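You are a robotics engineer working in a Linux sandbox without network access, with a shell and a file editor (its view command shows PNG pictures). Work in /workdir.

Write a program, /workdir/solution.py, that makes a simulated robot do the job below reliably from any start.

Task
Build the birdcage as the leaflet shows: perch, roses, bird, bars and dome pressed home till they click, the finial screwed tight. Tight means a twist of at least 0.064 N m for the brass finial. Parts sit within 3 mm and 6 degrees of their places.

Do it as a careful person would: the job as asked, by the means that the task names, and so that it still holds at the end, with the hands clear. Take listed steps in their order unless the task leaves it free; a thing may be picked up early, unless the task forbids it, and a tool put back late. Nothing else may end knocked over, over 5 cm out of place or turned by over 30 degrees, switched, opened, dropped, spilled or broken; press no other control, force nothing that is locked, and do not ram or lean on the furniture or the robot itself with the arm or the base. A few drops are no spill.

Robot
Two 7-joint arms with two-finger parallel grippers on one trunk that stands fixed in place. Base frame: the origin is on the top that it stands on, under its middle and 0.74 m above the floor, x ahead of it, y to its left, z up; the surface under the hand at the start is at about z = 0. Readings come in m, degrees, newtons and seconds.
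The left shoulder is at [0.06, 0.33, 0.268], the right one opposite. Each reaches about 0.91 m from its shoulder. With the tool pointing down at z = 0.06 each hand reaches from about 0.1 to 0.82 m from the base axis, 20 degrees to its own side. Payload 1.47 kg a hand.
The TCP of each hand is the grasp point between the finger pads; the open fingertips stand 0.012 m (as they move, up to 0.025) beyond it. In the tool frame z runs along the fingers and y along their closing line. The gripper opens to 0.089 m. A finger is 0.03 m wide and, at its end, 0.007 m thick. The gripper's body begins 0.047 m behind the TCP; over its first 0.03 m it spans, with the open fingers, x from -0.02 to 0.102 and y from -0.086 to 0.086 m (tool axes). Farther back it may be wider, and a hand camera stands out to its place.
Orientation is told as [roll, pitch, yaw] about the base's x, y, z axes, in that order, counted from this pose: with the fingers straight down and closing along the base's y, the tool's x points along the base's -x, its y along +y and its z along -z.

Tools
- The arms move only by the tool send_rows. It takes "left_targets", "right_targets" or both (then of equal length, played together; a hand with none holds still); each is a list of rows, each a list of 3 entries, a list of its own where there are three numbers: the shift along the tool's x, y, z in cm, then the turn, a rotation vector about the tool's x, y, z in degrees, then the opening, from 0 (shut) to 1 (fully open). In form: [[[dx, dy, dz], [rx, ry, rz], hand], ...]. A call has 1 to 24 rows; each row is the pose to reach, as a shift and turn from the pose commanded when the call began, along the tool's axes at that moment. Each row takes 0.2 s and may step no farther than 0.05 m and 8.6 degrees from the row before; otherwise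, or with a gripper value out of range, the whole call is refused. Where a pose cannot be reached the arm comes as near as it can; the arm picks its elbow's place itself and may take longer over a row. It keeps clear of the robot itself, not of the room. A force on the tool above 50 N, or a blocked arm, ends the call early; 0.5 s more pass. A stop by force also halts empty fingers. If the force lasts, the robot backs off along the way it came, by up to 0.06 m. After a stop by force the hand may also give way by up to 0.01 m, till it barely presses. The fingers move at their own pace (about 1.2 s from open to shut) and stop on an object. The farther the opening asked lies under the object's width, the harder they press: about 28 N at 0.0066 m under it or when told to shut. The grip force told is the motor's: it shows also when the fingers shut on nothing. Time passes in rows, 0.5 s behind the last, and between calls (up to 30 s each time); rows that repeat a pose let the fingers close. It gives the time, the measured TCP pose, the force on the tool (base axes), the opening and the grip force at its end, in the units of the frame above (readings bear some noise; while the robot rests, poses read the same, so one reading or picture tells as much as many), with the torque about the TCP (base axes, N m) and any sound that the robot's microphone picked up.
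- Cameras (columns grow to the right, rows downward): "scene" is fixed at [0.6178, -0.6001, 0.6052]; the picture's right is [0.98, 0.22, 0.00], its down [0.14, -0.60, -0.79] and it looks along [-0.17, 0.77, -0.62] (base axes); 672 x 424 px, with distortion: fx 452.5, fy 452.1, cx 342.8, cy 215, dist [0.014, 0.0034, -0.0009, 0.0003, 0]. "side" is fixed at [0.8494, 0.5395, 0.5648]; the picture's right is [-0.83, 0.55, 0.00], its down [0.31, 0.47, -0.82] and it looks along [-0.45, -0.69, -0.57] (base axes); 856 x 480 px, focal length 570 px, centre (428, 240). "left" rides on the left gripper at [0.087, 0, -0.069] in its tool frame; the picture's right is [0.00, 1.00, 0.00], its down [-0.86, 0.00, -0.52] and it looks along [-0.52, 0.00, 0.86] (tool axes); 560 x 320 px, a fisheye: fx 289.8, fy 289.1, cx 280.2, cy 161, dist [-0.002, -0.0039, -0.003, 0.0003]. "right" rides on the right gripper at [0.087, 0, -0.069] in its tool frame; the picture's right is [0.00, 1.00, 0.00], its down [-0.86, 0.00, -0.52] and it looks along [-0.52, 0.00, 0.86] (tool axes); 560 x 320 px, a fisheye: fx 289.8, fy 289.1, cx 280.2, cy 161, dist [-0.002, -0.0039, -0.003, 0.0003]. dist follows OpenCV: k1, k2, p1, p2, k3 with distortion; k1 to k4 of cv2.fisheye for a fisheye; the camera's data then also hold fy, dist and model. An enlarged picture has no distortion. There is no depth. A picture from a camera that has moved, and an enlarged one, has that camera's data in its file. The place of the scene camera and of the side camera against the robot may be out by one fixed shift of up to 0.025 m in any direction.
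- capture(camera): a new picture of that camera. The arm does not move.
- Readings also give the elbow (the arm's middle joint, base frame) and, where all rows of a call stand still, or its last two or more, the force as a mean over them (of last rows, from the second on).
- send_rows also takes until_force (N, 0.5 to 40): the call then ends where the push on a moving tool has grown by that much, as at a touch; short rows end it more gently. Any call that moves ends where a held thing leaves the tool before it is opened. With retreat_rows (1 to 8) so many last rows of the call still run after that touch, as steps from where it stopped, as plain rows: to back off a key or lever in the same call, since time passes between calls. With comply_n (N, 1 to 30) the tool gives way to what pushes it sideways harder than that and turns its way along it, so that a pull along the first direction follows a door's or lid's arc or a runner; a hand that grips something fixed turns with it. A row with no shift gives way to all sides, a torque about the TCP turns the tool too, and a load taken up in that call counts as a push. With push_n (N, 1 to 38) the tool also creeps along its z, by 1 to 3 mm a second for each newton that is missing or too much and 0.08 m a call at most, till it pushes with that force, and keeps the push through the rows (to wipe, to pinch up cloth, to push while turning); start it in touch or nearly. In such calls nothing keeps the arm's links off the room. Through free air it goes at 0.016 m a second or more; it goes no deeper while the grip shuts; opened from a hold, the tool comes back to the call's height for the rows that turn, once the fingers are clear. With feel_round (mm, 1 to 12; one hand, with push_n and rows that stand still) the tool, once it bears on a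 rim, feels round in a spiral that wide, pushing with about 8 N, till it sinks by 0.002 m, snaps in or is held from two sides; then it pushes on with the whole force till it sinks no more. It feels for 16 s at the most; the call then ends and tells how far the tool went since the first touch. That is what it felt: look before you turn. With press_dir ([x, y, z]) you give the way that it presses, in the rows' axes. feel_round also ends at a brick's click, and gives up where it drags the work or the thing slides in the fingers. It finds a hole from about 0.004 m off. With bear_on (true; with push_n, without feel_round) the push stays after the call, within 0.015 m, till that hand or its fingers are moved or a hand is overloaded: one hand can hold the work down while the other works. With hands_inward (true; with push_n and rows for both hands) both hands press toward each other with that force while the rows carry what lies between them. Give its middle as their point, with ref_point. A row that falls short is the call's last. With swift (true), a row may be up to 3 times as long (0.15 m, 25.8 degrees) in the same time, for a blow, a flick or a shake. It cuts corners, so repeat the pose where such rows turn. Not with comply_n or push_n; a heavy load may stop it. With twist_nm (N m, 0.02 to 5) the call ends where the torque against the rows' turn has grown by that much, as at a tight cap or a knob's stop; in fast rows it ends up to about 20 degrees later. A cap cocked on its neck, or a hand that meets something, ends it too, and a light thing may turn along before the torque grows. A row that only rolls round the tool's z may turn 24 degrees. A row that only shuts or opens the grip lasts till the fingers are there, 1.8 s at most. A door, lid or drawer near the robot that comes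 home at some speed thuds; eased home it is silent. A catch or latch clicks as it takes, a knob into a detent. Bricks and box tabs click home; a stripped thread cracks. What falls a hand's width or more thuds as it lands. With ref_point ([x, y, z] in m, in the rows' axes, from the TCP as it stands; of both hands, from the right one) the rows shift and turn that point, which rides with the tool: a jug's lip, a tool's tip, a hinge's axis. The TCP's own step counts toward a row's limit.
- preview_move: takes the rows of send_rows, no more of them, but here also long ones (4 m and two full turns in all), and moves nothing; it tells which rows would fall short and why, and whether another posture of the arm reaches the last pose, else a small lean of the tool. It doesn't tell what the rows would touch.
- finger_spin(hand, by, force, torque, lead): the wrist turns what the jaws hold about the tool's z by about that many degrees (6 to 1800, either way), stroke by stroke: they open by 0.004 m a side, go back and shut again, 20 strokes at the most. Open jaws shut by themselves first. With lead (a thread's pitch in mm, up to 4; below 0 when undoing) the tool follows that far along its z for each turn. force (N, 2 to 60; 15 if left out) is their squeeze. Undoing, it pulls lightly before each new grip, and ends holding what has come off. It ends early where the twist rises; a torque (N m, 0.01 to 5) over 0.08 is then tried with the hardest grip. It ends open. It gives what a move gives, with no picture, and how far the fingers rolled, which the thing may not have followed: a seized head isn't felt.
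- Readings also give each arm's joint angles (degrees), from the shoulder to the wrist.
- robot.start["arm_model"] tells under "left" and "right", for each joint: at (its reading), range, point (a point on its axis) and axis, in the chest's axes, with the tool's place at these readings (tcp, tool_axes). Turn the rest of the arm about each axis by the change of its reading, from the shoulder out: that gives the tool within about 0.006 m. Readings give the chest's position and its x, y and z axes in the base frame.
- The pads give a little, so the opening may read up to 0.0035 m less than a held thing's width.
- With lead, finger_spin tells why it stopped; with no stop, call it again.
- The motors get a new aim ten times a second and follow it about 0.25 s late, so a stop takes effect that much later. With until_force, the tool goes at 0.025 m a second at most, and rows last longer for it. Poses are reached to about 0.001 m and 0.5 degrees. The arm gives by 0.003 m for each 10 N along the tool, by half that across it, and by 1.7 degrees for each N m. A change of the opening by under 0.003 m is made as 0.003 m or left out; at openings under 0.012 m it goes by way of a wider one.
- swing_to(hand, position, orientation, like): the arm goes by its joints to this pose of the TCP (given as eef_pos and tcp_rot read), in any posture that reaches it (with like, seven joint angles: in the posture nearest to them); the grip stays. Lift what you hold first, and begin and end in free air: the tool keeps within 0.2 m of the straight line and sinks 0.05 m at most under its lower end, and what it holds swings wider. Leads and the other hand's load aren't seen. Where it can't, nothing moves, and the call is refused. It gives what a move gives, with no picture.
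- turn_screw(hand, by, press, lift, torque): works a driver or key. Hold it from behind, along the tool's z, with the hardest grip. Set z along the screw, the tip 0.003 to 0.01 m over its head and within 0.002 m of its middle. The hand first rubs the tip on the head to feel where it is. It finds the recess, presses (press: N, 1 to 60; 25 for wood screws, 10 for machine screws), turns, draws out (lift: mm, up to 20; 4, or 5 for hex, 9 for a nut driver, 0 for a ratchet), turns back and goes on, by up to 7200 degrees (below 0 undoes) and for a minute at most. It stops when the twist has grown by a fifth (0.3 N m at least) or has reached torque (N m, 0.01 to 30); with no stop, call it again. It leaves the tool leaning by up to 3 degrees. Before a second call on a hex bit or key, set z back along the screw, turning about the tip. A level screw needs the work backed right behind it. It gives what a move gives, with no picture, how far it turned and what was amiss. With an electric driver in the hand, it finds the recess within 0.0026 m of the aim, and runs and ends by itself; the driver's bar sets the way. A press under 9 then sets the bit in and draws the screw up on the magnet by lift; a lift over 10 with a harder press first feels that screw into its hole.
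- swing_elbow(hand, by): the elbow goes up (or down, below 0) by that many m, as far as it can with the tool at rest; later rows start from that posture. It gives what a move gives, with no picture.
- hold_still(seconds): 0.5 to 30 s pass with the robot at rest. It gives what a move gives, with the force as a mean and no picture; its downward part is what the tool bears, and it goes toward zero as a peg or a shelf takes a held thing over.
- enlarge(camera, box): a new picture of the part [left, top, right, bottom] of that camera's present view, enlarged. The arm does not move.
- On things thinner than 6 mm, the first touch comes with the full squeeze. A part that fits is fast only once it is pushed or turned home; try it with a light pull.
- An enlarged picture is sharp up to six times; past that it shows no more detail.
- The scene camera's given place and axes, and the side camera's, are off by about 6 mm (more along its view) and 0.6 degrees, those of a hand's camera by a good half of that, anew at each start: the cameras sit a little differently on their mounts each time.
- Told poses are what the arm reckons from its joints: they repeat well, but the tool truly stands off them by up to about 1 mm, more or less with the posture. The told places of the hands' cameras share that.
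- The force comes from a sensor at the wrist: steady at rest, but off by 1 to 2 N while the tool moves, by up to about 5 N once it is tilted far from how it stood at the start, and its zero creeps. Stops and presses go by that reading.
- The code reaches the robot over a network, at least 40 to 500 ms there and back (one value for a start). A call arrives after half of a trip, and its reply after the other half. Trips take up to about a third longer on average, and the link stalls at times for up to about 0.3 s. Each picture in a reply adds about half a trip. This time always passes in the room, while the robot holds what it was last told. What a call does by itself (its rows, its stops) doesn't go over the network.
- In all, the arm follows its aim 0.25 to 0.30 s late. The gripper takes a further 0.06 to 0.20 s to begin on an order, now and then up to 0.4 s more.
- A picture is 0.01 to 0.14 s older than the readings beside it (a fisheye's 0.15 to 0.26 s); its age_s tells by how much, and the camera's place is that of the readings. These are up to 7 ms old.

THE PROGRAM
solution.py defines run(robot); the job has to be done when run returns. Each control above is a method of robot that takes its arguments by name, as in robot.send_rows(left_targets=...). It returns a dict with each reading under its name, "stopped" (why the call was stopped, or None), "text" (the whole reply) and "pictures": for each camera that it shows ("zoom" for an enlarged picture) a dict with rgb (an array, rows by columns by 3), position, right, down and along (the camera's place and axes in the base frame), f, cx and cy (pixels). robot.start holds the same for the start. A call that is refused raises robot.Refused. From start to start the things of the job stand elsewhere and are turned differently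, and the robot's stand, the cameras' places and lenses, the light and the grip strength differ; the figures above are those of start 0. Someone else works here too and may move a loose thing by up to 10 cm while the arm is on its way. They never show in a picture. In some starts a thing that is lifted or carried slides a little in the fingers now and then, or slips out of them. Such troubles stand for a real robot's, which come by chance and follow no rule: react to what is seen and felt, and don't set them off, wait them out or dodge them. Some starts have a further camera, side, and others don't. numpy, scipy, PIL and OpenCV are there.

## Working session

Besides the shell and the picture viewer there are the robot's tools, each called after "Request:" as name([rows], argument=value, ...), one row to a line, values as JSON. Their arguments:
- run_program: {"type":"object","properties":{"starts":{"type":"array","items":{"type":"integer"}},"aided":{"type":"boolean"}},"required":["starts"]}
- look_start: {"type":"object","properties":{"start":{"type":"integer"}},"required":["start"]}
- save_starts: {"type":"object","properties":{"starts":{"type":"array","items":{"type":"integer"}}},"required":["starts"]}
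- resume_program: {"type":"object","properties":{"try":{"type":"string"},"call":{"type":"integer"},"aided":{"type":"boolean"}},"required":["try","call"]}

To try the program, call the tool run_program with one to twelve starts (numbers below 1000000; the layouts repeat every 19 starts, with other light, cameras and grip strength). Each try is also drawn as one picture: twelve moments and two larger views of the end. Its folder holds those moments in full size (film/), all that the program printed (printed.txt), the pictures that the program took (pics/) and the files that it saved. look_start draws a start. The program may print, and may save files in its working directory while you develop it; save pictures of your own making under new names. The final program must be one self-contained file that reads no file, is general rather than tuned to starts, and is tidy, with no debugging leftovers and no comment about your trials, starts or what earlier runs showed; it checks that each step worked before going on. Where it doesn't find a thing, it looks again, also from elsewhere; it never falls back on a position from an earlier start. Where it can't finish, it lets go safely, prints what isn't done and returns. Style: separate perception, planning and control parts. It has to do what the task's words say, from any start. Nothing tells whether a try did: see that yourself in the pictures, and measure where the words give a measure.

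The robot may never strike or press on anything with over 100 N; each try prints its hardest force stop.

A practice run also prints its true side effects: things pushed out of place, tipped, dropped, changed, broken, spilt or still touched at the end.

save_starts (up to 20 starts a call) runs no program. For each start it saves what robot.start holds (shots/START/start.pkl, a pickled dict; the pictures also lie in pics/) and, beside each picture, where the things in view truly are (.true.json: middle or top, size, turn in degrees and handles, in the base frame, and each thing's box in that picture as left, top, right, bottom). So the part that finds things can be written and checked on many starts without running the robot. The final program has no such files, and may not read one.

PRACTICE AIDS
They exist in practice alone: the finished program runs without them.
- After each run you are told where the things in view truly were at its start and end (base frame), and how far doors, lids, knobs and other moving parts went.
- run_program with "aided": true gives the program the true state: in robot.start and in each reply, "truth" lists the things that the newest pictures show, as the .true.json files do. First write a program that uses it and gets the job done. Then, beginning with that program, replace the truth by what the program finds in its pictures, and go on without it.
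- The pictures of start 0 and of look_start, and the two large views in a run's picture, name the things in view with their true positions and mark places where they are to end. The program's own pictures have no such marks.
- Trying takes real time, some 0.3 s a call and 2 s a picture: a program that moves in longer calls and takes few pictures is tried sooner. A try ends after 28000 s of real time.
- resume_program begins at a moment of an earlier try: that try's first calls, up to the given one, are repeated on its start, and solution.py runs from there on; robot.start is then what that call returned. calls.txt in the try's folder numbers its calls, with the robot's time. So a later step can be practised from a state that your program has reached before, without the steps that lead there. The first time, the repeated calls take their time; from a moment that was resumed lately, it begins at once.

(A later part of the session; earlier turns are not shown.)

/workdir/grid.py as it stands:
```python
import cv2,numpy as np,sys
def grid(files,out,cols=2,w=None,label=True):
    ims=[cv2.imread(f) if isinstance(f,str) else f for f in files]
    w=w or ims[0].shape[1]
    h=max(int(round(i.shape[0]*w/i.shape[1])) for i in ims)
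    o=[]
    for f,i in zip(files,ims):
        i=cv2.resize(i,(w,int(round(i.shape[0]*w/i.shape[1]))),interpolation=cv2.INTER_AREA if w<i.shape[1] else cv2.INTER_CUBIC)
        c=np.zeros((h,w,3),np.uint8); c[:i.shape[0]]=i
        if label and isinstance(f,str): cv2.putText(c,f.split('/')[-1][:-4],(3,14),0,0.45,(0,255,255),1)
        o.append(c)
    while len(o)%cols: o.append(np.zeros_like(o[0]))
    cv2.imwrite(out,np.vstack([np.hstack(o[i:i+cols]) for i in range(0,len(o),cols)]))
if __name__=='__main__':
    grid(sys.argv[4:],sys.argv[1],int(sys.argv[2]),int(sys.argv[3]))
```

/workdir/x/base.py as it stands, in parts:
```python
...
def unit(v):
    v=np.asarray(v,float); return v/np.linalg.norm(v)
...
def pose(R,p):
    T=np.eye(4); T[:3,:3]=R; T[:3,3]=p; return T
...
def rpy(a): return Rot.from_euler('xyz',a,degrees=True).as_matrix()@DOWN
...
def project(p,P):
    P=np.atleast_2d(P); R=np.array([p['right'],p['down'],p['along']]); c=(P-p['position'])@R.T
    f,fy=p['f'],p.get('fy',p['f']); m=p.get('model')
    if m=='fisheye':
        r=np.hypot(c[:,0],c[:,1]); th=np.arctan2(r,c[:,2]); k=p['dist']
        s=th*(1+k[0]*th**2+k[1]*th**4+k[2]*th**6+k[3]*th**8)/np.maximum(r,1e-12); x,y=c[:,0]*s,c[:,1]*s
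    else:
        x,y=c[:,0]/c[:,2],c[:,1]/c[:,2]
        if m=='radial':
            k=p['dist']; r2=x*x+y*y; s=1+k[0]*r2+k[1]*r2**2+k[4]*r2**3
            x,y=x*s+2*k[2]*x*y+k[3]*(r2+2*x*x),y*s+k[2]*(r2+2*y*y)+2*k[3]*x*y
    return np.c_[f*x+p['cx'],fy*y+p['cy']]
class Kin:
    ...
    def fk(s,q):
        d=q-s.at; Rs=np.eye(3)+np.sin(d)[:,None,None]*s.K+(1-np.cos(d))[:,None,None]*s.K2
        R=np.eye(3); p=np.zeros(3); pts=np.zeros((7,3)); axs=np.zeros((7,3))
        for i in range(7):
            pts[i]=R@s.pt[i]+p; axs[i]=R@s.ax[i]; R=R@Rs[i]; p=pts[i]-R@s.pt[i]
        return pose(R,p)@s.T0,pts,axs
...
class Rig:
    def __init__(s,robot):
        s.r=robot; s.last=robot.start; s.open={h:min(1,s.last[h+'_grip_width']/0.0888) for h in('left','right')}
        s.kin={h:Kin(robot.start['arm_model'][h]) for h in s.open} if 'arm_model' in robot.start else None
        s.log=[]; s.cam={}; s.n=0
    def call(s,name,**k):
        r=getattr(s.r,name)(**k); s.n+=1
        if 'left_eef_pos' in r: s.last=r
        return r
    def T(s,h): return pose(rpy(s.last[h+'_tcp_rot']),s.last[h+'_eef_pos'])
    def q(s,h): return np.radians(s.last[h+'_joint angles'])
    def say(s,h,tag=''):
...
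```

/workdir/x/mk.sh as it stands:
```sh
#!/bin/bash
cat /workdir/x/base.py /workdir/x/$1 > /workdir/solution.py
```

Request:
run_program(starts=[13], aided=true)

```text
start 13: the program ran to its end; ended at 38 s after 34 calls; force stops 0; side effects: none; picture: runs/005_start13/film.png
truly, at the start (base frame, m): green cage ring middle [0.475, -0.205, 0.024], turned 90.0 degrees; turned perch middle [0.409, -0.091, 0.019], turned 162.0 degrees; china bluebird middle [0.547, -0.03, 0.021], turned -13.0 degrees; mauve paper rose middle [0.472, -0.107, 0.022], turned -126.0 degrees; mauve paper rose middle [0.299, 0.181, 0.022], turned -161.0 degrees; cage bar middle [0.345, -0.125, 0.076], turned 90.0 degrees; cage bar middle [0.345, -0.17, 0.076], turned 90.0 degrees; cage bar middle [0.345, -0.215, 0.076], turned 90.0 degrees; cage bar middle [0.345, -0.26, 0.076], turned 90.0 degrees; cage bar middle [0.345, 0.125, 0.076], turned 90.0 degrees; cage bar middle [0.345, 0.17, 0.076], turned 90.0 degrees; cage bar middle [0.345, 0.215, 0.076], turned 90.0 degrees; cage bar middle [0.345, 0.26, 0.076], turned 90.0 degrees; wire dome middle [0.43, 0.203, 0.05], turned -62.0 degrees; brass finial middle [0.266, 0.291, 0.014], turned -179.0 degrees; green cage plinth middle [0.38, 0.0, 0.02], turned 90.0 degrees
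truly, at the end (base frame, m): green cage ring middle [0.475, -0.205, 0.024], turned 90.0 degrees; turned perch middle [0.409, -0.091, 0.019], turned 162.0 degrees; china bluebird middle [0.547, -0.03, 0.021], turned -13.0 degrees; mauve paper rose middle [0.472, -0.107, 0.022], turned -126.0 degrees; mauve paper rose middle [0.299, 0.181, 0.022], turned -161.0 degrees; cage bar middle [0.345, -0.125, 0.076], turned 90.0 degrees; cage bar middle [0.345, -0.17, 0.076], turned 90.0 degrees; cage bar middle [0.345, -0.215, 0.076], turned 90.0 degrees; cage bar middle [0.345, -0.26, 0.076], turned 90.0 degrees; cage bar middle [0.345, 0.125, 0.076], turned 90.0 degrees; cage bar middle [0.345, 0.17, 0.076], turned 90.0 degrees; cage bar middle [0.345, 0.215, 0.076], turned 90.0 degrees; cage bar middle [0.345, 0.26, 0.076], turned 90.0 degrees; wire dome middle [0.43, 0.203, 0.05], turned -62.0 degrees; brass finial middle [0.266, 0.291, 0.014], turned -179.0 degrees; pink project board middle [0.43, 0.0, 0.014], turned 90.0 degrees
re reaches the last pose from here)', 'left hand would fall short': 'row 2 (row 2: the arm is stretched; short by 0.256 m and 0.0 degrees; no clear posture reaches the last pose from here)', 'truth': [{'name': 'green cage ring', 'centre': [0.475, -0.205, 0.024], 'size': [0.122, 0.122, 0.009], 'yaw': 90.0, 'tilt': 0, 'foot_top_z': [0.019, 0.028]}, {'name': 'turned perch', 'centre': [0.409, -0.091, 0.019], 'size': [0.018, 0.018, 0.051], 'yaw': 162.0, 'tilt': 93, 'foot_top_z': [0.009, 0.03]}, {'name': 'china bluebird', 'centre': [0.547, -0.03, 0.021], 'size': [0.055, 0.022, 0.04], 'yaw': -13.0, 'tilt': 110, 'foot_top_z': [0.002, 0.041]}, {'name': 'mauve paper rose', 'centre': [0.472, -0.107, 0.022], 'size': [0.032, 0.032, 0.022], 'yaw': -126.0,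 'tilt': 0, 'foot_top_z': [0.011, 0.034]}, {'name': 'mauve paper rose', 'centre': [0.299, 0.181, 0.022], 'size': [0.032, 0.032, 0.022], 'yaw': -161.0, 'tilt': 0, 'foot_top_z': [0.011, 0.034]}, {'name': 'cage bar', 'centre': [0.345, -0.125, 0.076], 'size': [0.012, 0.012, 0.12], 'yaw': 90.0, 'tilt': 0, 'foot_top_z': [0.016, 0.136]}, {'name': 'cage bar', 'centre': [0.345, -0.17, 0.076], 'size': [0.012, 0.012, 0.12], 'yaw': 90.0, 'tilt': 0, 'foot_top_z': [0.016, 0.136]}, {'name': 'cage bar', 'centre': [0.345, -0.215, 0.076], 'size': [0.012, 0.012, 0.12], 'yaw': 90.0, 'tilt': 0, 'foot_top_z': [0.016, 0.136]}, {'name': 'cage bar', 'centre': [0.345, -0.26, 0.076], 'size': [0.012, 0.012, 0.12], 'yaw': 90.0, 'tilt': 0, 'foot_top_z': [0.016, 0.136]}, {'name': 'cage bar', 'centre': [0.345, 0.125, 0.076], 'size': [0.012, 0.012, 0.12], 'yaw': 90.0, 'tilt': 0, 'foot_top_z': [0.016, 0.136]}, {'name': 'cage bar', 'centre': [0.345, 0.17, 0.076], 'size': [0.012, 0.012, 0.12], 'yaw': 90.0, 'tilt': 0, 'foot_top_z': [0.016, 0.136]}, {'name': 'cage bar', 'centre': [0.345, 0.215, 0.076], 'size': [0.012, 0.012, 0.12], 'yaw': 90.0, 'tilt': 0, 'foot_top_z': [0.016, 0.136]}, {'name': 'cage bar', 'centre': [0.345, 0.26, 0.076], 'size': [0.012, 0.012, 0.12], 'yaw': 90.0, 'tilt': 0, 'foot_top_z': [0.016, 0.136]}, {'name': 'wire dome', 'centre': [0.43, 0.203, 0.05], 'size': [0.096, 0.096, 0.078], 'yaw': -62.0, 'tilt': 0, 'foot_top_z': [0.011, 0.089]}, {'name': 'brass finial', 'centre': [0.266, 0.291, 0.014], 'size': [0.024, 0.024, 0.027], 'yaw': -179.0, 'tilt': 0, 'foot_top_z': [0.0, 0.027]}, {'name': 'pink project board', 'centre': [0.43, 0.0, 0.014], 'size': [0.66, 0.28, 0.027], 'yaw': 90.0, 'tilt': 0, 'foot_top_z': [0.0, 0.027]}], 'pictures': {}}
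```

```bash
cd /workdir; R=runs/005_start13; cut -c1-200 $R/printed.txt | head -30; cat > x/ana.py <<'E'
import sys; sys.path.insert(0,'/workdir'); sys.path.insert(0,'/workdir/x')
from base import *
from grid import grid
def load(R):
    L={}
    for tag,p,st,tr in pickle.load(open(f'/workdir/runs/{R}/log.pkl','rb')):
        p=dict(p); p['bgr']=cv2.imread(f'/workdir/runs/{R}/{tag}.png'); p['st']=st; p['truth']=tr; L[tag]=p
    return L
def TT(p,h): return pose(rpy(p['st'][h+'_tcp_rot']),p['st'][h+'_eef_pos'])
def ortho(p,O,U,V,ur,vr,s=3000,gridmm=10):
    """resample picture on plane O+uU+vV"""
    us=np.arange(ur[0],ur[1],1/s); vs=np.arange(vr[1],vr[0],-1/s)
    uu,vv=np.meshgrid(us,vs); P=O+uu.reshape(-1,1)*U+vv.reshape(-1,1)*V
    q=project(p,P).astype(np.float32).reshape(*uu.shape,2)
    im=cv2.remap(p['bgr'],q[...,0],q[...,1],cv2.INTER_LINEAR)
    im=(255*(im/255.)**0.65).astype(np.uint8); ov=im.copy()
    st=gridmm/1000
    for u in np.arange(np.ceil(ur[0]/st)*st,ur[1],st):
        x=int((u-ur[0])*s); cv2.line(ov,(x,0),(x,9999),(255,255,0) if abs(u)>1e-6 else (0,0,255),1)
        if round(u/st)%2==0: cv2.putText(im,f'{u*1000:.0f}',(x,10),0,0.35,(0,255,255),1); cv2.putText(ov,f'{u*1000:.0f}',(x,10),0,0.35,(0,255,255),1)
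    for v in np.arange(np.ceil(vr[0]/st)*st,vr[1],st):
        y=int((vr[1]-v)*s); cv2.line(ov,(0,y),(9999,y),(255,255,0) if abs(v)>1e-6 else (0,0,255),1)
        if round(v/st)%2==0: cv2.putText(im,f'{v*1000:.0f}',(0,y),0,0.35,(0,255,255),1); cv2.putText(ov,f'{v*1000:.0f}',(0,y),0,0.35,(0,255,255),1)
    return cv2.addWeighted(im,0.75,ov,0.25,0)
E
python3 - <<'E'
import sys; sys.path.insert(0,'/workdir/x')
from ana import *
L=load('005_start13'); ims=[]
for t,ax in (('g0',0),('g4',0),('g1',1),('g2',1),('g5',1)):
    p=L[t]; T=TT(p,'right'); ims.append(ortho(p,T[:3,3],T[:3,ax],-T[:3,2],(-0.1,0.12),(-0.04,0.2),2800))
p=L['g3b']; T=TT(p,'right'); ims.append(ortho(p,T[:3,3],T[:3,1],-T[:3,2],(-0.04,0.04),(-0.035,0.05),7700,5))
grid(ims,'v/a.png',3)
E
```

```text
#1  t 2.1 [0.4796, 0.3506, 0.3] [0.0, 0.2, 89.9] F [-0.3, 0.1, 0.1] M [-0.01, -0.05, -0.01] w 0.0888 0.0  
   want [0.48 0.35 0.3 ] [ 0.  0. 90.] [ 35.8 -14.1 -34.4 117.1  -8.2  74.8 -85.7] [33.9, -13.8, -32.9, 117.1, -7.6, 74.6, -86.3]
#2  t 3.6 [0.4802, -0.22, 0.2193] [-0.1, 0.0, 0.1] F [0.1, 0.0, 0.2] M [0.0, 0.02, 0.0] w 0.0888 0.0  
   want [ 0.48 -0.22  0.22] [0. 0. 0.] [  46.2   -7.1  -30.4  125.1   -4.1   61.1 -162. ] [45.8, -7.0, -30.0, 125.1, -4.1, 61.1, -162.2]
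#3  t 7.4 [0.4798, 0.1761, 0.3185] [0.1, -58.7, -90.1] F [0.1, 0.4, 1.0] M [0.12, 0.02, -0.02] w 0.0888 0.1  
   want [0.48   0.176  0.3189] [ -0.     -58.9026 -90.    ] [ 35.2  -9.7 -38.8 125.4  55.   76.1  65.9] [31.1, -9.3, -35.0, 125.4, 55.5, 76.6, 65.5]
#8  t 10.6 [0.48, -0.2199, 0.2195] [-0.2, 0.0, -90.0] F [0.4, -0.2, -0.1] M [0.04, 0.04, -0.01] w 0.0888 0.1  
   want [ 0.48 -0.22  0.22] [  0.   0. -90.] [ 43.8  -7.  -28.1 125.1  -3.7  61.1 -72.3] [38.5, -6.5, -23.1, 125.0, -2.9, 61.2, -73.0]
#12  t 13.9 [0.4802, -0.2198, 0.2195] [-0.2, 0.0, -89.9] F [0.0, -0.3, -0.1] M [0.05, 0.0, 0.0] w 0.0 23.5  
#15  t 16.7 [0.4804, -0.2197, 0.2195] [-0.2, -0.1, 179.9] F [0.2, 0.0, 0.1] M [-0.01, 0.04, 0.0] w 0.0 22.3  
   want [ 0.48 -0.22  0.22] [   0.    0. -180.] [ 45.4  -7.1 -29.6 125.1  -4.   61.1  17.9] [38.9, -6.6, -23.5, 125.0, -2.7, 61.1, 17.0]
#18  t 19.6 [0.48, -0.22, 0.2197] [-0.2, -0.1, 89.9] F [-0.2, -0.1, 0.1] M [0.01, -0.03, 0.0] w 0.0 22.6  
   want [ 0.48 -0.22  0.22] [ 0.  0. 90.] [ 46.   -7.1 -30.2 125.1  -4.1  61.1 108. ] [37.8, -6.8, -22.4, 125.3, -2.9, 60.8, 107.1]
#22  t 22.0 [0.4802, 0.3504, 0.3005] [-0.1, 0.0, 179.8] F [0.0, -0.1, 0.2] M [0.01, 0.0, 0.0] w 0.0888 0.1  
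   want [0.48 0.35 0.3 ] [  0.   0. 180.] [ 38.6 -14.5 -36.8 117.   -9.   74.9   5. ] [39.3, -14.6, -37.5, 116.9, -9.3, 75.0, 5.0]
#23  t 27.8 [0.4998, 0.0005, 0.2005] [0.0, -0.1, -0.1] F [0.1, -0.1, -0.2] M [0.02, 0.0, 0.0] w 0.0 22.6  
   want [ 0.5 -0.   0.2] [0. 0. 0.] [  54.    17.4  -19.4  100.5    6.4   63.1 -147.5] [49.3, 17.0, -14.0, 100.5, 4.6, 63.0, -146.1]
#26  t 29.3 [0.5004, -0.0002, 0.1199] [0.0, 0.0, -0.2] F [0.2, -0.1, 0.4] M [0.02, 0.03, 0.0] w 0.0 22.5  
   want [ 0.5  -0.    0.12] [0. 0. 0.] [50.4, 22.7, -15.1, 106.6, 7.4, 51.6, -148.0]
#27  t 30.5 [0.4993, -0.0002, 0.1998] [0.1, -0.1, 0.3] F [0.1, 0.2, 0.3] M [-0.04, 0.01, 0.0] w 0.0 22.8  
   want [ 0.5 -0.   0.2] [0. 0. 0.] [49.9, 16.8, -14.6, 100.8, 4.8, 62.8, -146.7]
#28  t 32.0 [0.4794, -0.3511, 0.3002] [0.3, -0.3, 0.0] F [0.1, -0.2, 0.2] M [0.03, 0.03, 0.0] w 0.0 22.6  
   want [ 0.48 -0.35  0.3 ] [0. 0. 0.] [  53.6  -18.4  -49.1  116.8  -14.3   76.  -170.4] [51.9, -18.3, -47.9, 117.1, -13.7, 75.5, -171.1]
#29  t 35.4 [0.5004, -0.0001, 0.1997] [0.1, 0.0, 20.0] F [0.0, 0.0, 0.3] M [0.01, 0.01, 0.0] w 0.0888 0.1  
   want [ 0.5 -0.   0.2] [ 0.  0. 20.] [  54.2   17.4  -19.6  100.5    6.5   63.2 -127.5] [50.9, 17.3, -15.9, 100.4, 5.2, 63.2, -126.7]
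#32  t 36.9 [0.4996, 0.0002, 0.1197] [0.1, 0.1, 20.0] F [0.4, 0.4, 0.1] M [-0.06, 0.04, 0.0] w 0.0888 0.0  
   want [ 0.5  -0.    0.12] [ 0.  0. 20.] [49.4, 22.6, -13.9, 106.6, 6.7, 51.8, -127.7]
#33  t 38.1 [0.4991, -0.0, 0.2004] [-0.2, -0.1, 20.0] F [0.5, 0.3, -0.1] M [-0.06, 0.07, 0.0] w 0.0888 0.1  
   want [ 0.5 -0.   0.2] [ 0.  0. 20.] [48.9, 16.7, -13.6, 100.9, 4.4, 62.7, -126.1]
{'stopped': None, 'text': 'left hand would fall short: row 2 (row 2: the arm is stretched; short by 0.256 m and 0.0 degrees; no clear posture reaches the last pose from here)', 'left hand would fall s
```

View /workdir/v/a.png

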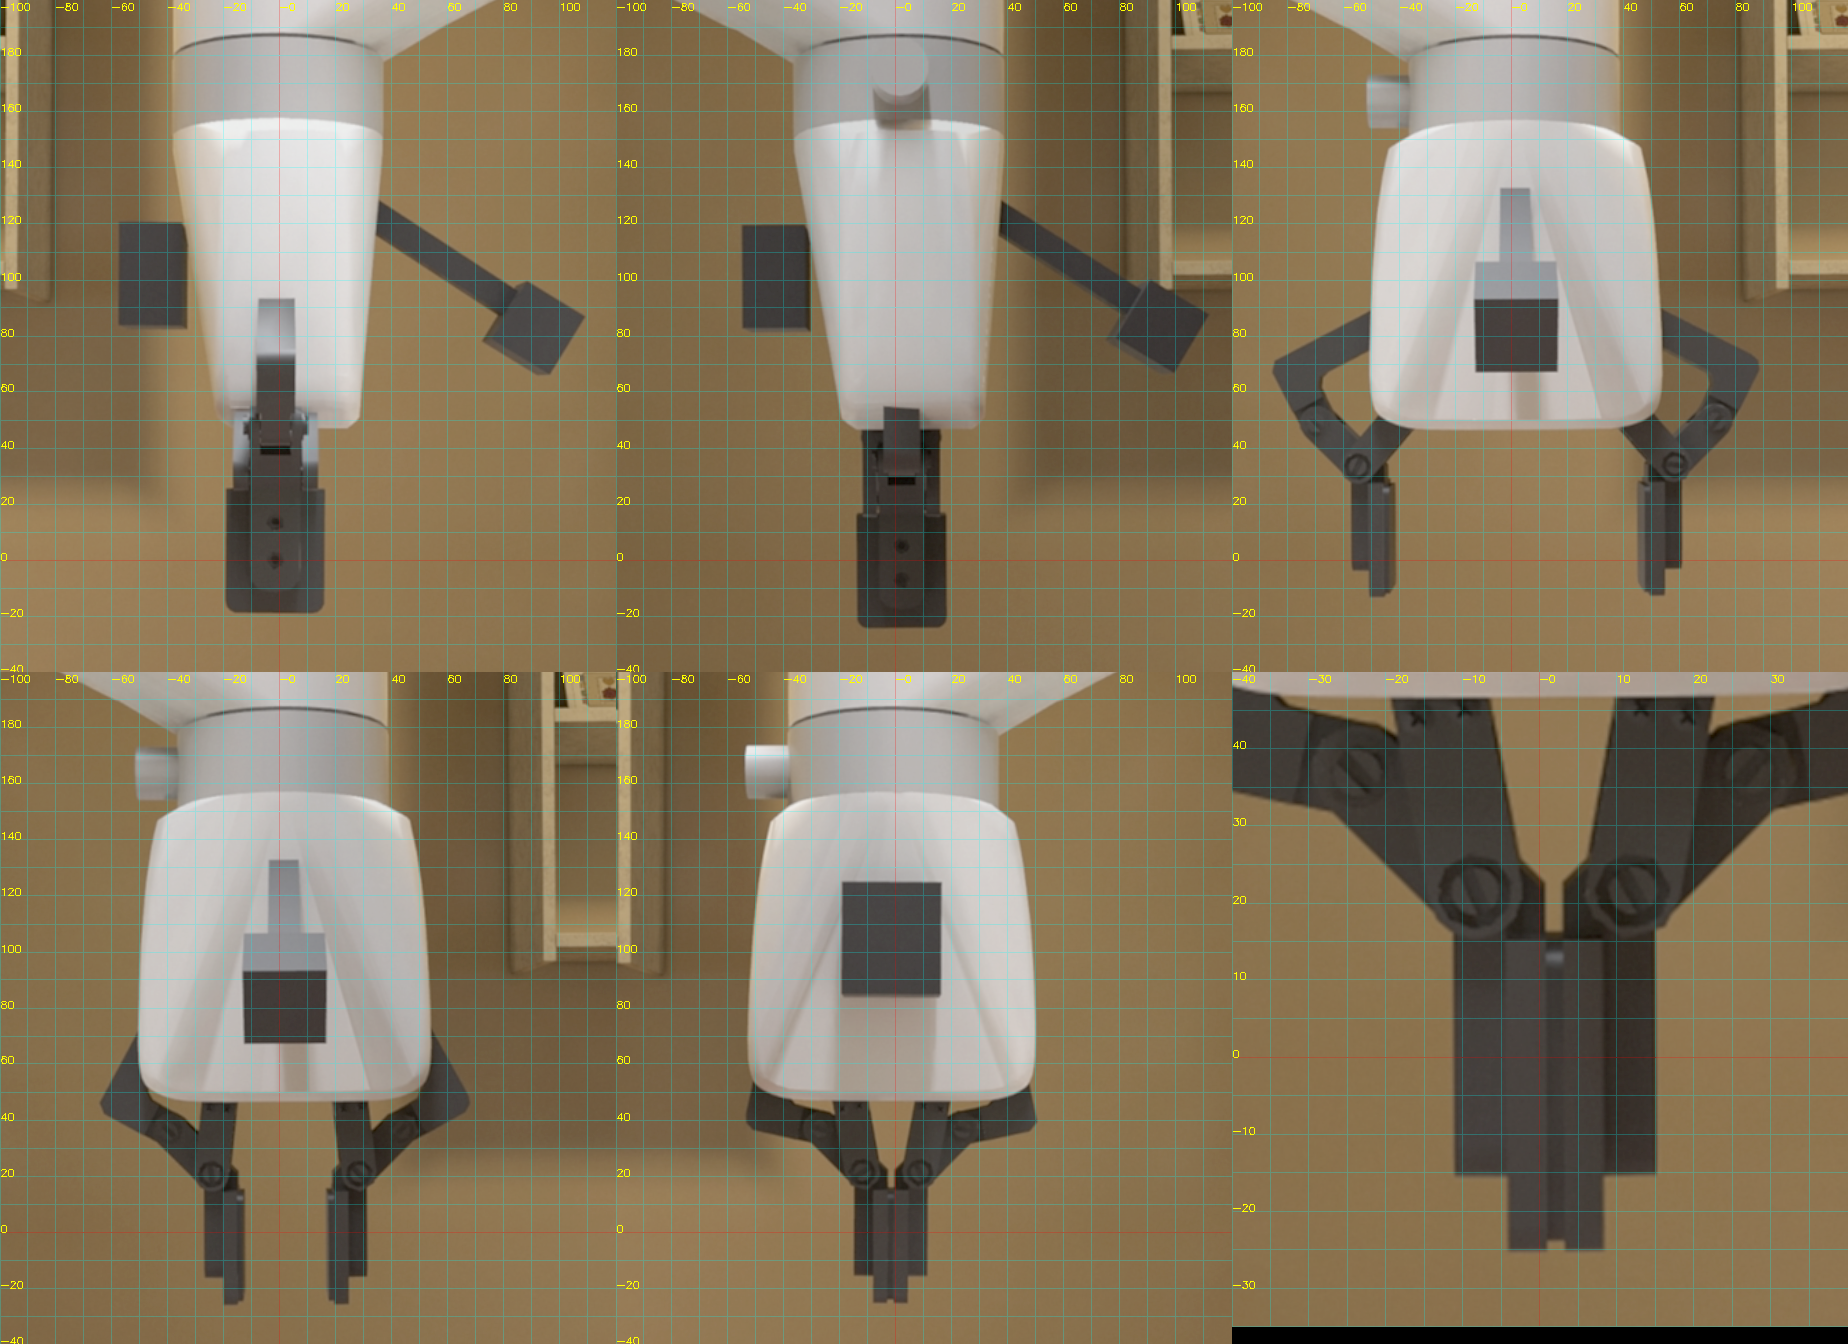

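```bash
cd /workdir; python3 - <<'E'
import sys; sys.path.insert(0,'/workdir/x')
from ana import *
L=load('005_start13'); d=pickle.load(open('shots/13/start.pkl','rb')); ims=[]
K={h:Kin(d['arm_model'][h]) for h in('left','right')}
for t in ('s0','s2','s4','s6'):
    p=L[t]; S=1.6; im=cv2.resize(p['bgr'],None,fx=S,fy=S,interpolation=cv2.INTER_CUBIC); im=(255*(im/255.)**1.5).astype(np.uint8)
    for h in K:
        T,pts,axs=K[h].fk(np.radians(p['st'][h+'_joint angles']))
        for i in range(7):
            u=project(p,np.array([pts[i],pts[i]+0.05*axs[i]]))*S
            cv2.line(im,tuple(map(int,u[0])),tuple(map(int,u[1])),(0,0,255),1); cv2.putText(im,str(i+1),tuple(map(int,u[0])),0,0.5,(255,0,0),1)
            r=0.05*p['f']/((pts[i]-p['position'])@p['along'])*S; cv2.circle(im,tuple(map(int,u[0])),int(r),(0,200,0),1)
        u=project(p,pts)*S; cv2.polylines(im,[u.astype(np.int32)],False,(255,0,0),1)
    ims.append(im[:620,150:1100])
grid(ims,'v/a.png',2)
E
```

```text
(no output)
```

View /workdir/v/a.png

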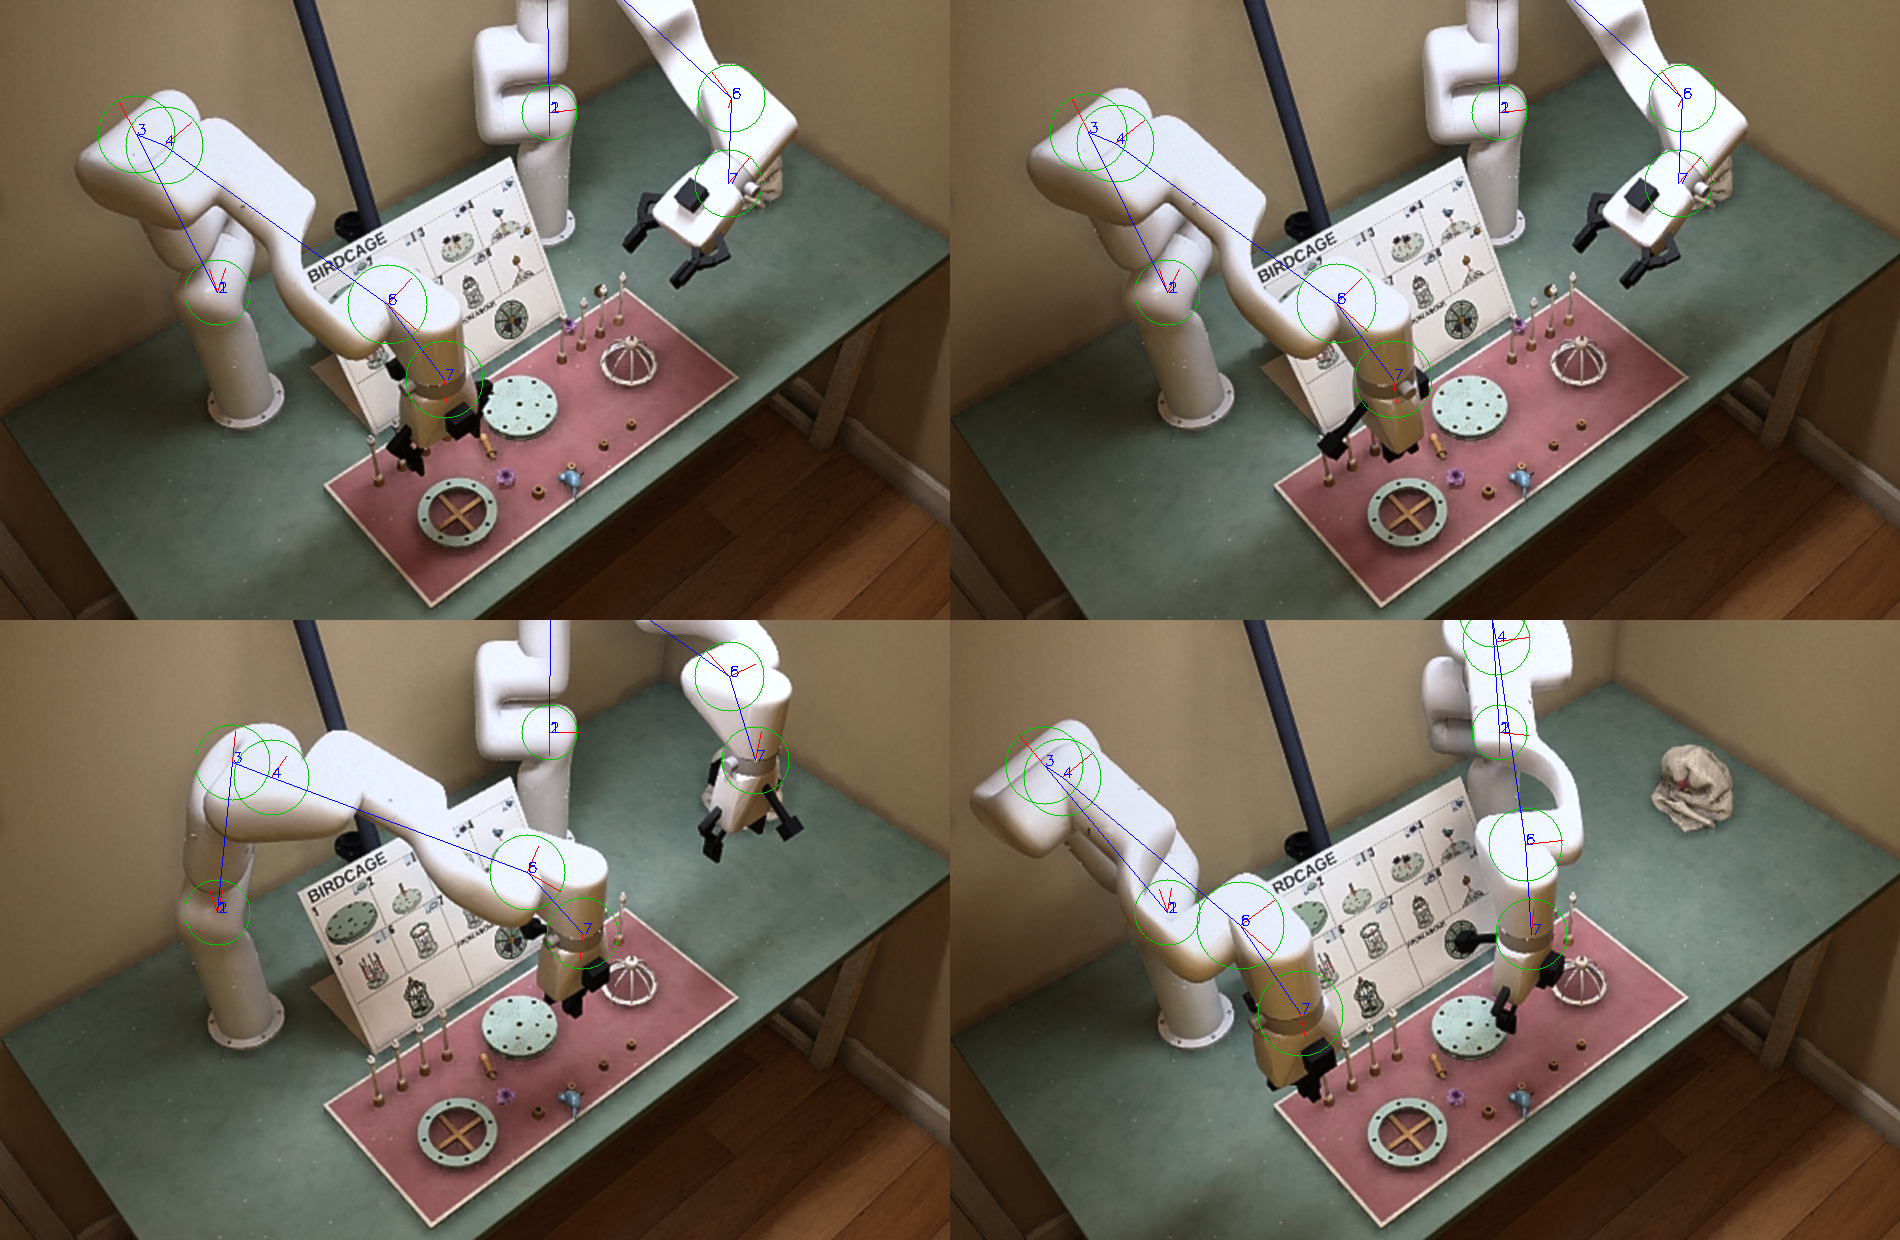

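```bash
cd /workdir; python3 grid.py v/a.png 3 640 shots/16/pics/000_{scene,side,left}.png shots/14/pics/000_{scene,side,left}.png shots/11/pics/000_{scene,side,left}.png; python3 - <<'E'
import json,glob
for s in range(19):
    for f in glob.glob(f'/workdir/shots/{s}/pics/*.true.json'):
        for t in json.load(open(f))['things']:
            if not any(k in t['name'] for k in('cage bar','rose','perch','bird ','bluebird','dome','finial','ring','plinth')): print(s,f[-15:],t)
E
```

```text
14 _side.true.json {'name': 'birdcage leaflet', 'centre': [0.166, 0.039, 0.133], 'size': [0.42, 0.193, 0.265], 'yaw': 91.0, 'tilt': 0, 'foot_top_z': [0.0, 0.265], 'box': [231, 407, 716, 480]}
14 scene.true.json {'name': 'birdcage leaflet', 'centre': [0.166, 0.039, 0.133], 'size': [0.42, 0.193, 0.265], 'yaw': 91.0, 'tilt': 0, 'foot_top_z': [0.0, 0.265], 'box': [440, 117, 676, 337]}
14 right.true.json {'name': 'birdcage leaflet', 'centre': [0.166, 0.039, 0.133], 'size': [0.42, 0.193, 0.265], 'yaw': 91.0, 'tilt': 0, 'foot_top_z': [0.0, 0.265]}
14 _left.true.json {'name': 'birdcage leaflet', 'centre': [0.166, 0.039, 0.133], 'size': [0.42, 0.193, 0.265], 'yaw': 91.0, 'tilt': 0, 'foot_top_z': [0.0, 0.265], 'box': [-36, -155, 419, 79]}
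15 _side.true.json {'name': 'birdcage leaflet', 'centre': [0.175, -0.01, 0.133], 'size': [0.42, 0.193, 0.265], 'yaw': 89.0, 'tilt': 0, 'foot_top_z': [0.0, 0.265], 'box': [175, 64, 395, 304]}
15 scene.true.json {'name': 'birdcage leaflet', 'centre': [0.175, -0.01, 0.133], 'size': [0.42, 0.193, 0.265], 'yaw': 89.0, 'tilt': 0, 'foot_top_z': [0.0, 0.265], 'box': [356, 66, 539, 270]}
15 right.true.json {'name': 'birdcage leaflet', 'centre': [0.175, -0.01, 0.133], 'size': [0.42, 0.193, 0.265], 'yaw': 89.0, 'tilt': 0, 'foot_top_z': [0.0, 0.265], 'box': [90, -146, 595, 67]}
15 _left.true.json {'name': 'birdcage leaflet', 'centre': [0.175, -0.01, 0.133], 'size': [0.42, 0.193, 0.265], 'yaw': 89.0, 'tilt': 0, 'foot_top_z': [0.0, 0.265], 'box': [-35, -153, 427, 70]}
16 _side.true.json {'name': 'pink project board', 'centre': [0.43, 0.1, 0.014], 'size': [0.66, 0.28, 0.027], 'yaw': 90.0, 'tilt': 0, 'foot_top_z': [0.0, 0.027], 'box': [245, 172, 510, 418]}
16 scene.true.json {'name': 'pink project board', 'centre': [0.43, 0.1, 0.014], 'size': [0.66, 0.28, 0.027], 'yaw': 90.0, 'tilt': 0, 'foot_top_z': [0.0, 0.027], 'box': [254, 152, 541, 388]}
16 right.true.json {'name': 'pink project board', 'centre': [0.43, 0.1, 0.014], 'size': [0.66, 0.28, 0.027], 'yaw': 90.0, 'tilt': 0, 'foot_top_z': [0.0, 0.027], 'box': [31, -101, 603, 128]}
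16 _left.true.json {'name': 'pink project board', 'centre': [0.43, 0.1, 0.014], 'size': [0.66, 0.28, 0.027], 'yaw': 90.0, 'tilt': 0, 'foot_top_z': [0.0, 0.027], 'box': [-44, -63, 255, 155]}
17 _side.true.json {'name': 'birdcage leaflet', 'centre': [0.178, -0.027, 0.133], 'size': [0.42, 0.193, 0.265], 'yaw': 90.0, 'tilt': 0, 'foot_top_z': [0.0, 0.265], 'box': [413, 74, 695, 323]}
17 scene.true.json {'name': 'birdcage leaflet', 'centre': [0.178, -0.027, 0.133], 'size': [0.42, 0.193, 0.265], 'yaw': 90.0, 'tilt': 0, 'foot_top_z': [0.0, 0.265], 'box': [31, 75, 286, 313]}
17 right.true.json {'name': 'birdcage leaflet', 'centre': [0.178, -0.027, 0.133], 'size': [0.42, 0.193, 0.265], 'yaw': 90.0, 'tilt': 0, 'foot_top_z': [0.0, 0.265], 'box': [38, -131, 595, 67]}
17 _left.true.json {'name': 'birdcage leaflet', 'centre': [0.178, -0.027, 0.133], 'size': [0.42, 0.193, 0.265], 'yaw': 90.0, 'tilt': 0, 'foot_top_z': [0.0, 0.265], 'box': [-30, -162, 256, 50]}
```

View /workdir/v/a.png

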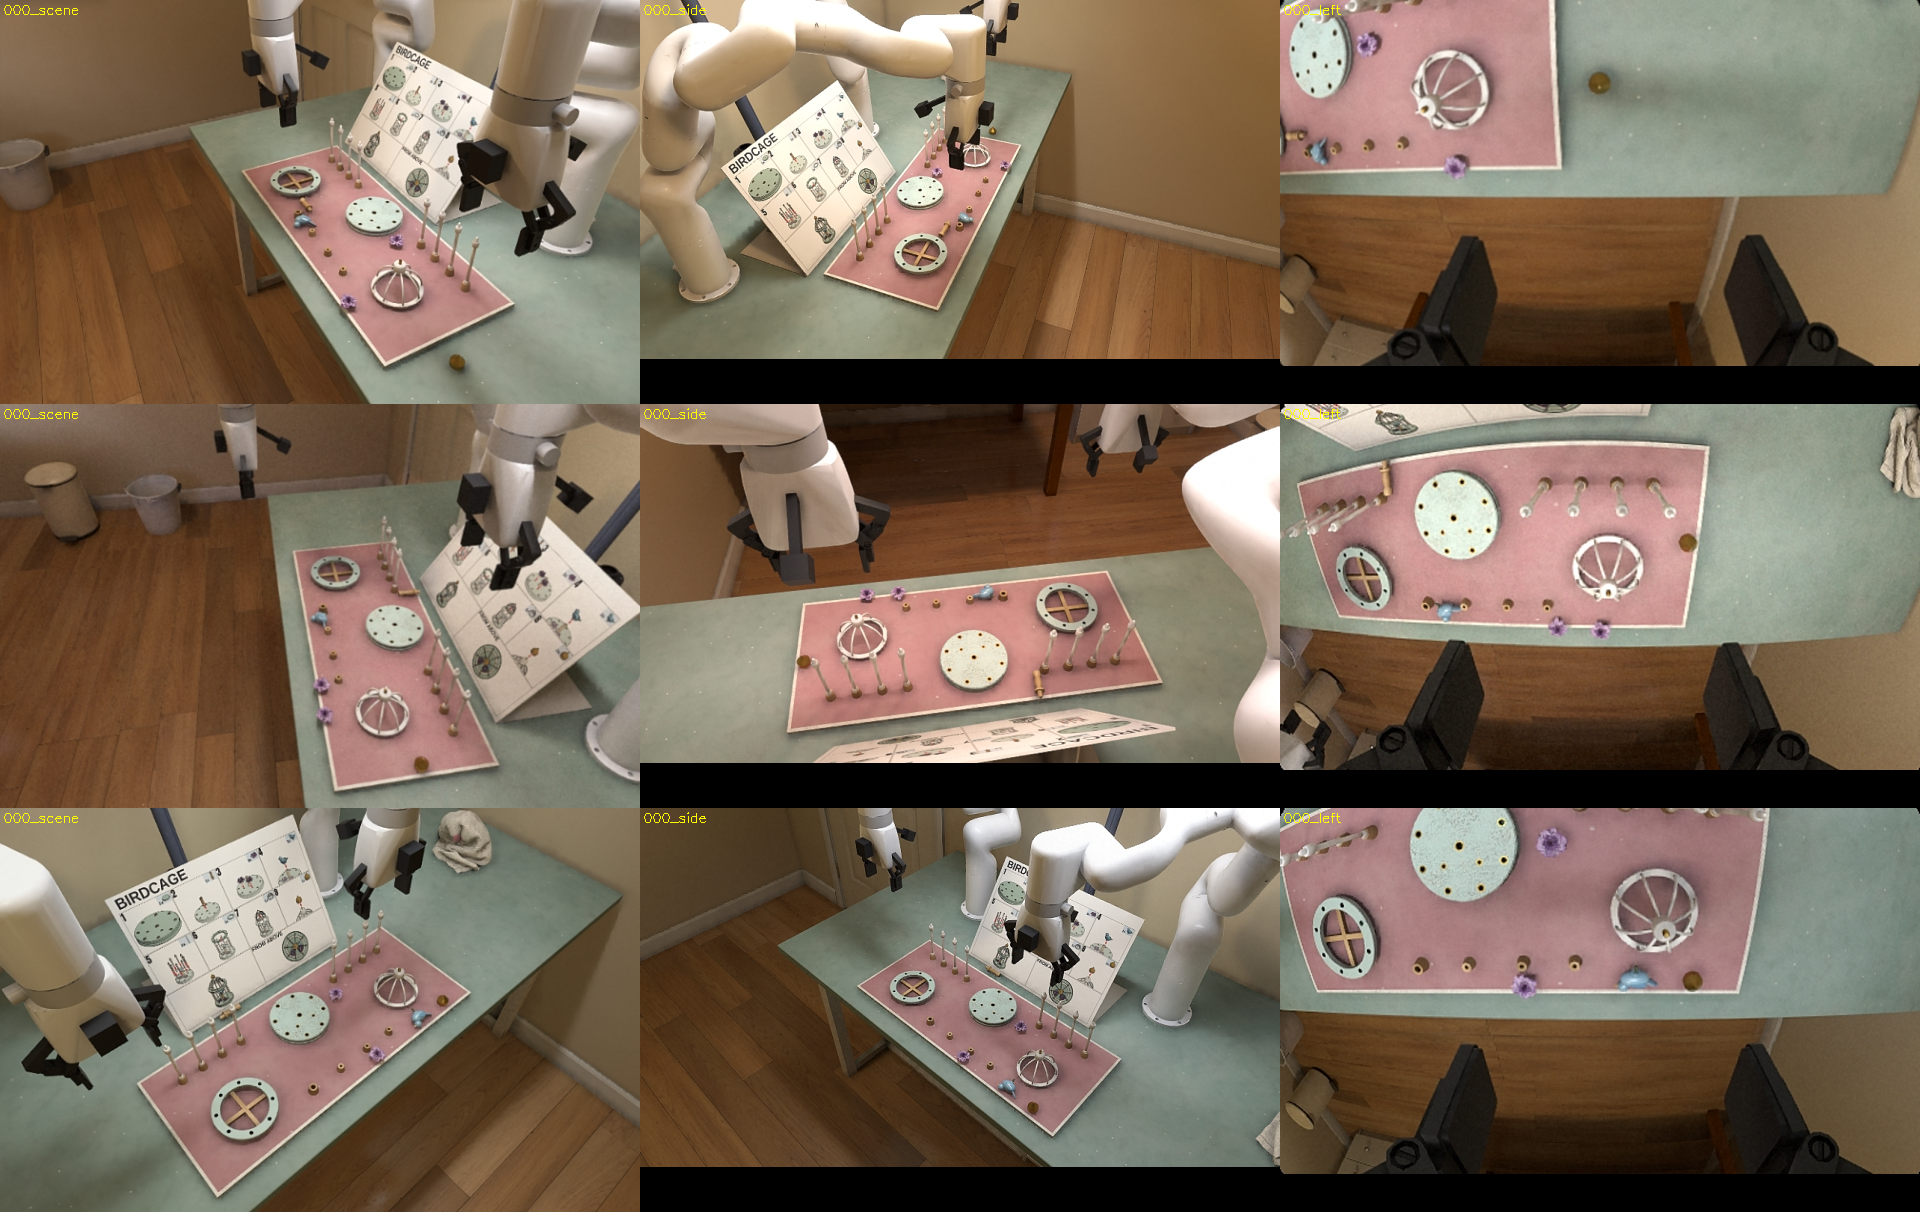

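```bash
cd /workdir; python3 - <<'E'
import sys; sys.path.insert(0,'/workdir/x')
from ana import *
L=load('003_start4')
def back(p,u,z):
    d=(u[0]-p['cx'])/p['f']*p['right']+(u[1]-p['cy'])/p['f']*p['down']+p['along']; return p['position']+d*(z-p['position'][2])/d[2]
for t,c in (('plinth0',[0.38,0]),('ring0',[0.475,-0.205])):
    p=L[t]; print({k:v for k,v in p.items() if k in('position','right','down','along','f','cx','cy')},p['bgr'].shape)
    g=p['bgr'][:,:,1]; m=(g<90).astype(np.uint8)
    cs,_=cv2.findContours(m,cv2.RETR_LIST,cv2.CHAIN_APPROX_NONE); o=[]
    for k in cs:
        a=cv2.contourArea(k)
        if 100<a<1200 and a>0.8*np.pi*cv2.minEnclosingCircle(k)[1]**2:
            P=np.array([back(p,u,0.028) for u in k[:,0]])[:,:2]; ce=P.mean(0); o.append(np.r_[ce,np.linalg.norm(P-ce,axis=1).mean()*2])
    o=np.array(o); big=o[np.hypot(*(o[:,:2]-c).T)>0.04]; c0=big[:,:2].mean(0); print('centre',c0)
    for x in o: d=x[:2]-c0; print((d*1000).round(1),round(np.hypot(*d)*1000,2),round(np.degrees(np.arctan2(d[1],d[0])),1),round(x[2]*1000,2))
ims=[]
p=L['dome1']; ims.append(ortho(p,np.array([0.46,0.205,0.011]),Y,Z,(-0.055,0.055),(-0.015,0.095),7000,5))
p=L['bird2']; ims.append(ortho(p,np.array([0.525,-0.018,0.025]),Y,Z,(-0.03,0.04),(-0.02,0.05),11000,5))
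p=L['bird0']; ims.append(ortho(p,np.array([0.525,-0.018,0.038]),Y,-X,(-0.03,0.04),(-0.035,0.035),11000,5))
p=L['perch0']; a=np.radians(96); U=np.array([np.cos(a),np.sin(a),0]); ims.append(ortho(p,np.array([0.482,-0.034,0.019]),U,np.cross(Z,U),(-0.035,0.035),(-0.035,0.035),11000,5))
p=L['fin1']; d=unit(np.cross(Z,p['position']-[0.349,0.317,0])); ims.append(ortho(p,np.array([0.349,0.317,0.011]),d,Z,(-0.02,0.02),(-0.008,0.032),19250,2))
p=L['hub1']; ims.append(ortho(p,np.array([0.46,0.205,0.011]),Y,Z,(-0.02,0.02),(0.043,0.083),19250,2))
grid(ims,'v/a.png',3,640)
E
```

```text
{'position': array([0.3354, 0.0001, 0.283 ]), 'right': array([0.0015, 1.    , 0.0035]), 'down': array([ 0.9839, -0.002 ,  0.1787]), 'along': array([ 0.1787,  0.0031, -0.9839]), 'f': 988.9, 'cx': 285.1, 'cy': 283.6} (560, 560, 3)
centre [ 0.3791 -0.0094]
[ 44.1 -12.8] 45.94 -16.1 6.11
[44.2 26.2] 51.34 30.6 6.04
[16.7 27.2] 31.94 58.5 4.08
[16.7 53.7] 56.24 72.7 5.8
[ 16.7 -40.3] 43.63 -67.5 6.1
[-2.7  6.8] 7.27 111.6 7.83
[-22.2 -40.3] 46.05 -118.9 5.77
[-49.7  26.3] 56.25 152.1 5.69
[-49.8 -12.7] 51.38 -165.6 5.75
{'position': array([ 0.5138, -0.2053,  0.2402]), 'right': array([ 0.0015, -1.    , -0.0029]), 'down': array([-0.9844, -0.002 ,  0.1761]), 'along': array([-0.1761,  0.0026, -0.9844]), 'f': 889.1, 'cx': 279.4, 'cy': 280.2} (560, 560, 3)
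centre [ 0.4787 -0.2013]
[-46.6  19.2] 50.42 157.7 6.79
[-46.4 -19.4] 50.32 -157.3 6.9
[-19.5  46.6] 50.48 112.7 6.7
[-19.1 -46.6] 50.38 -112.3 7.02
[ 19.4 -46.6] 50.46 -67.4 6.65
[19.1 46.7] 50.5 67.7 6.65
[ 46.6 -19.3] 50.47 -22.4 6.7
[46.5 19.4] 50.41 22.6 6.72
```

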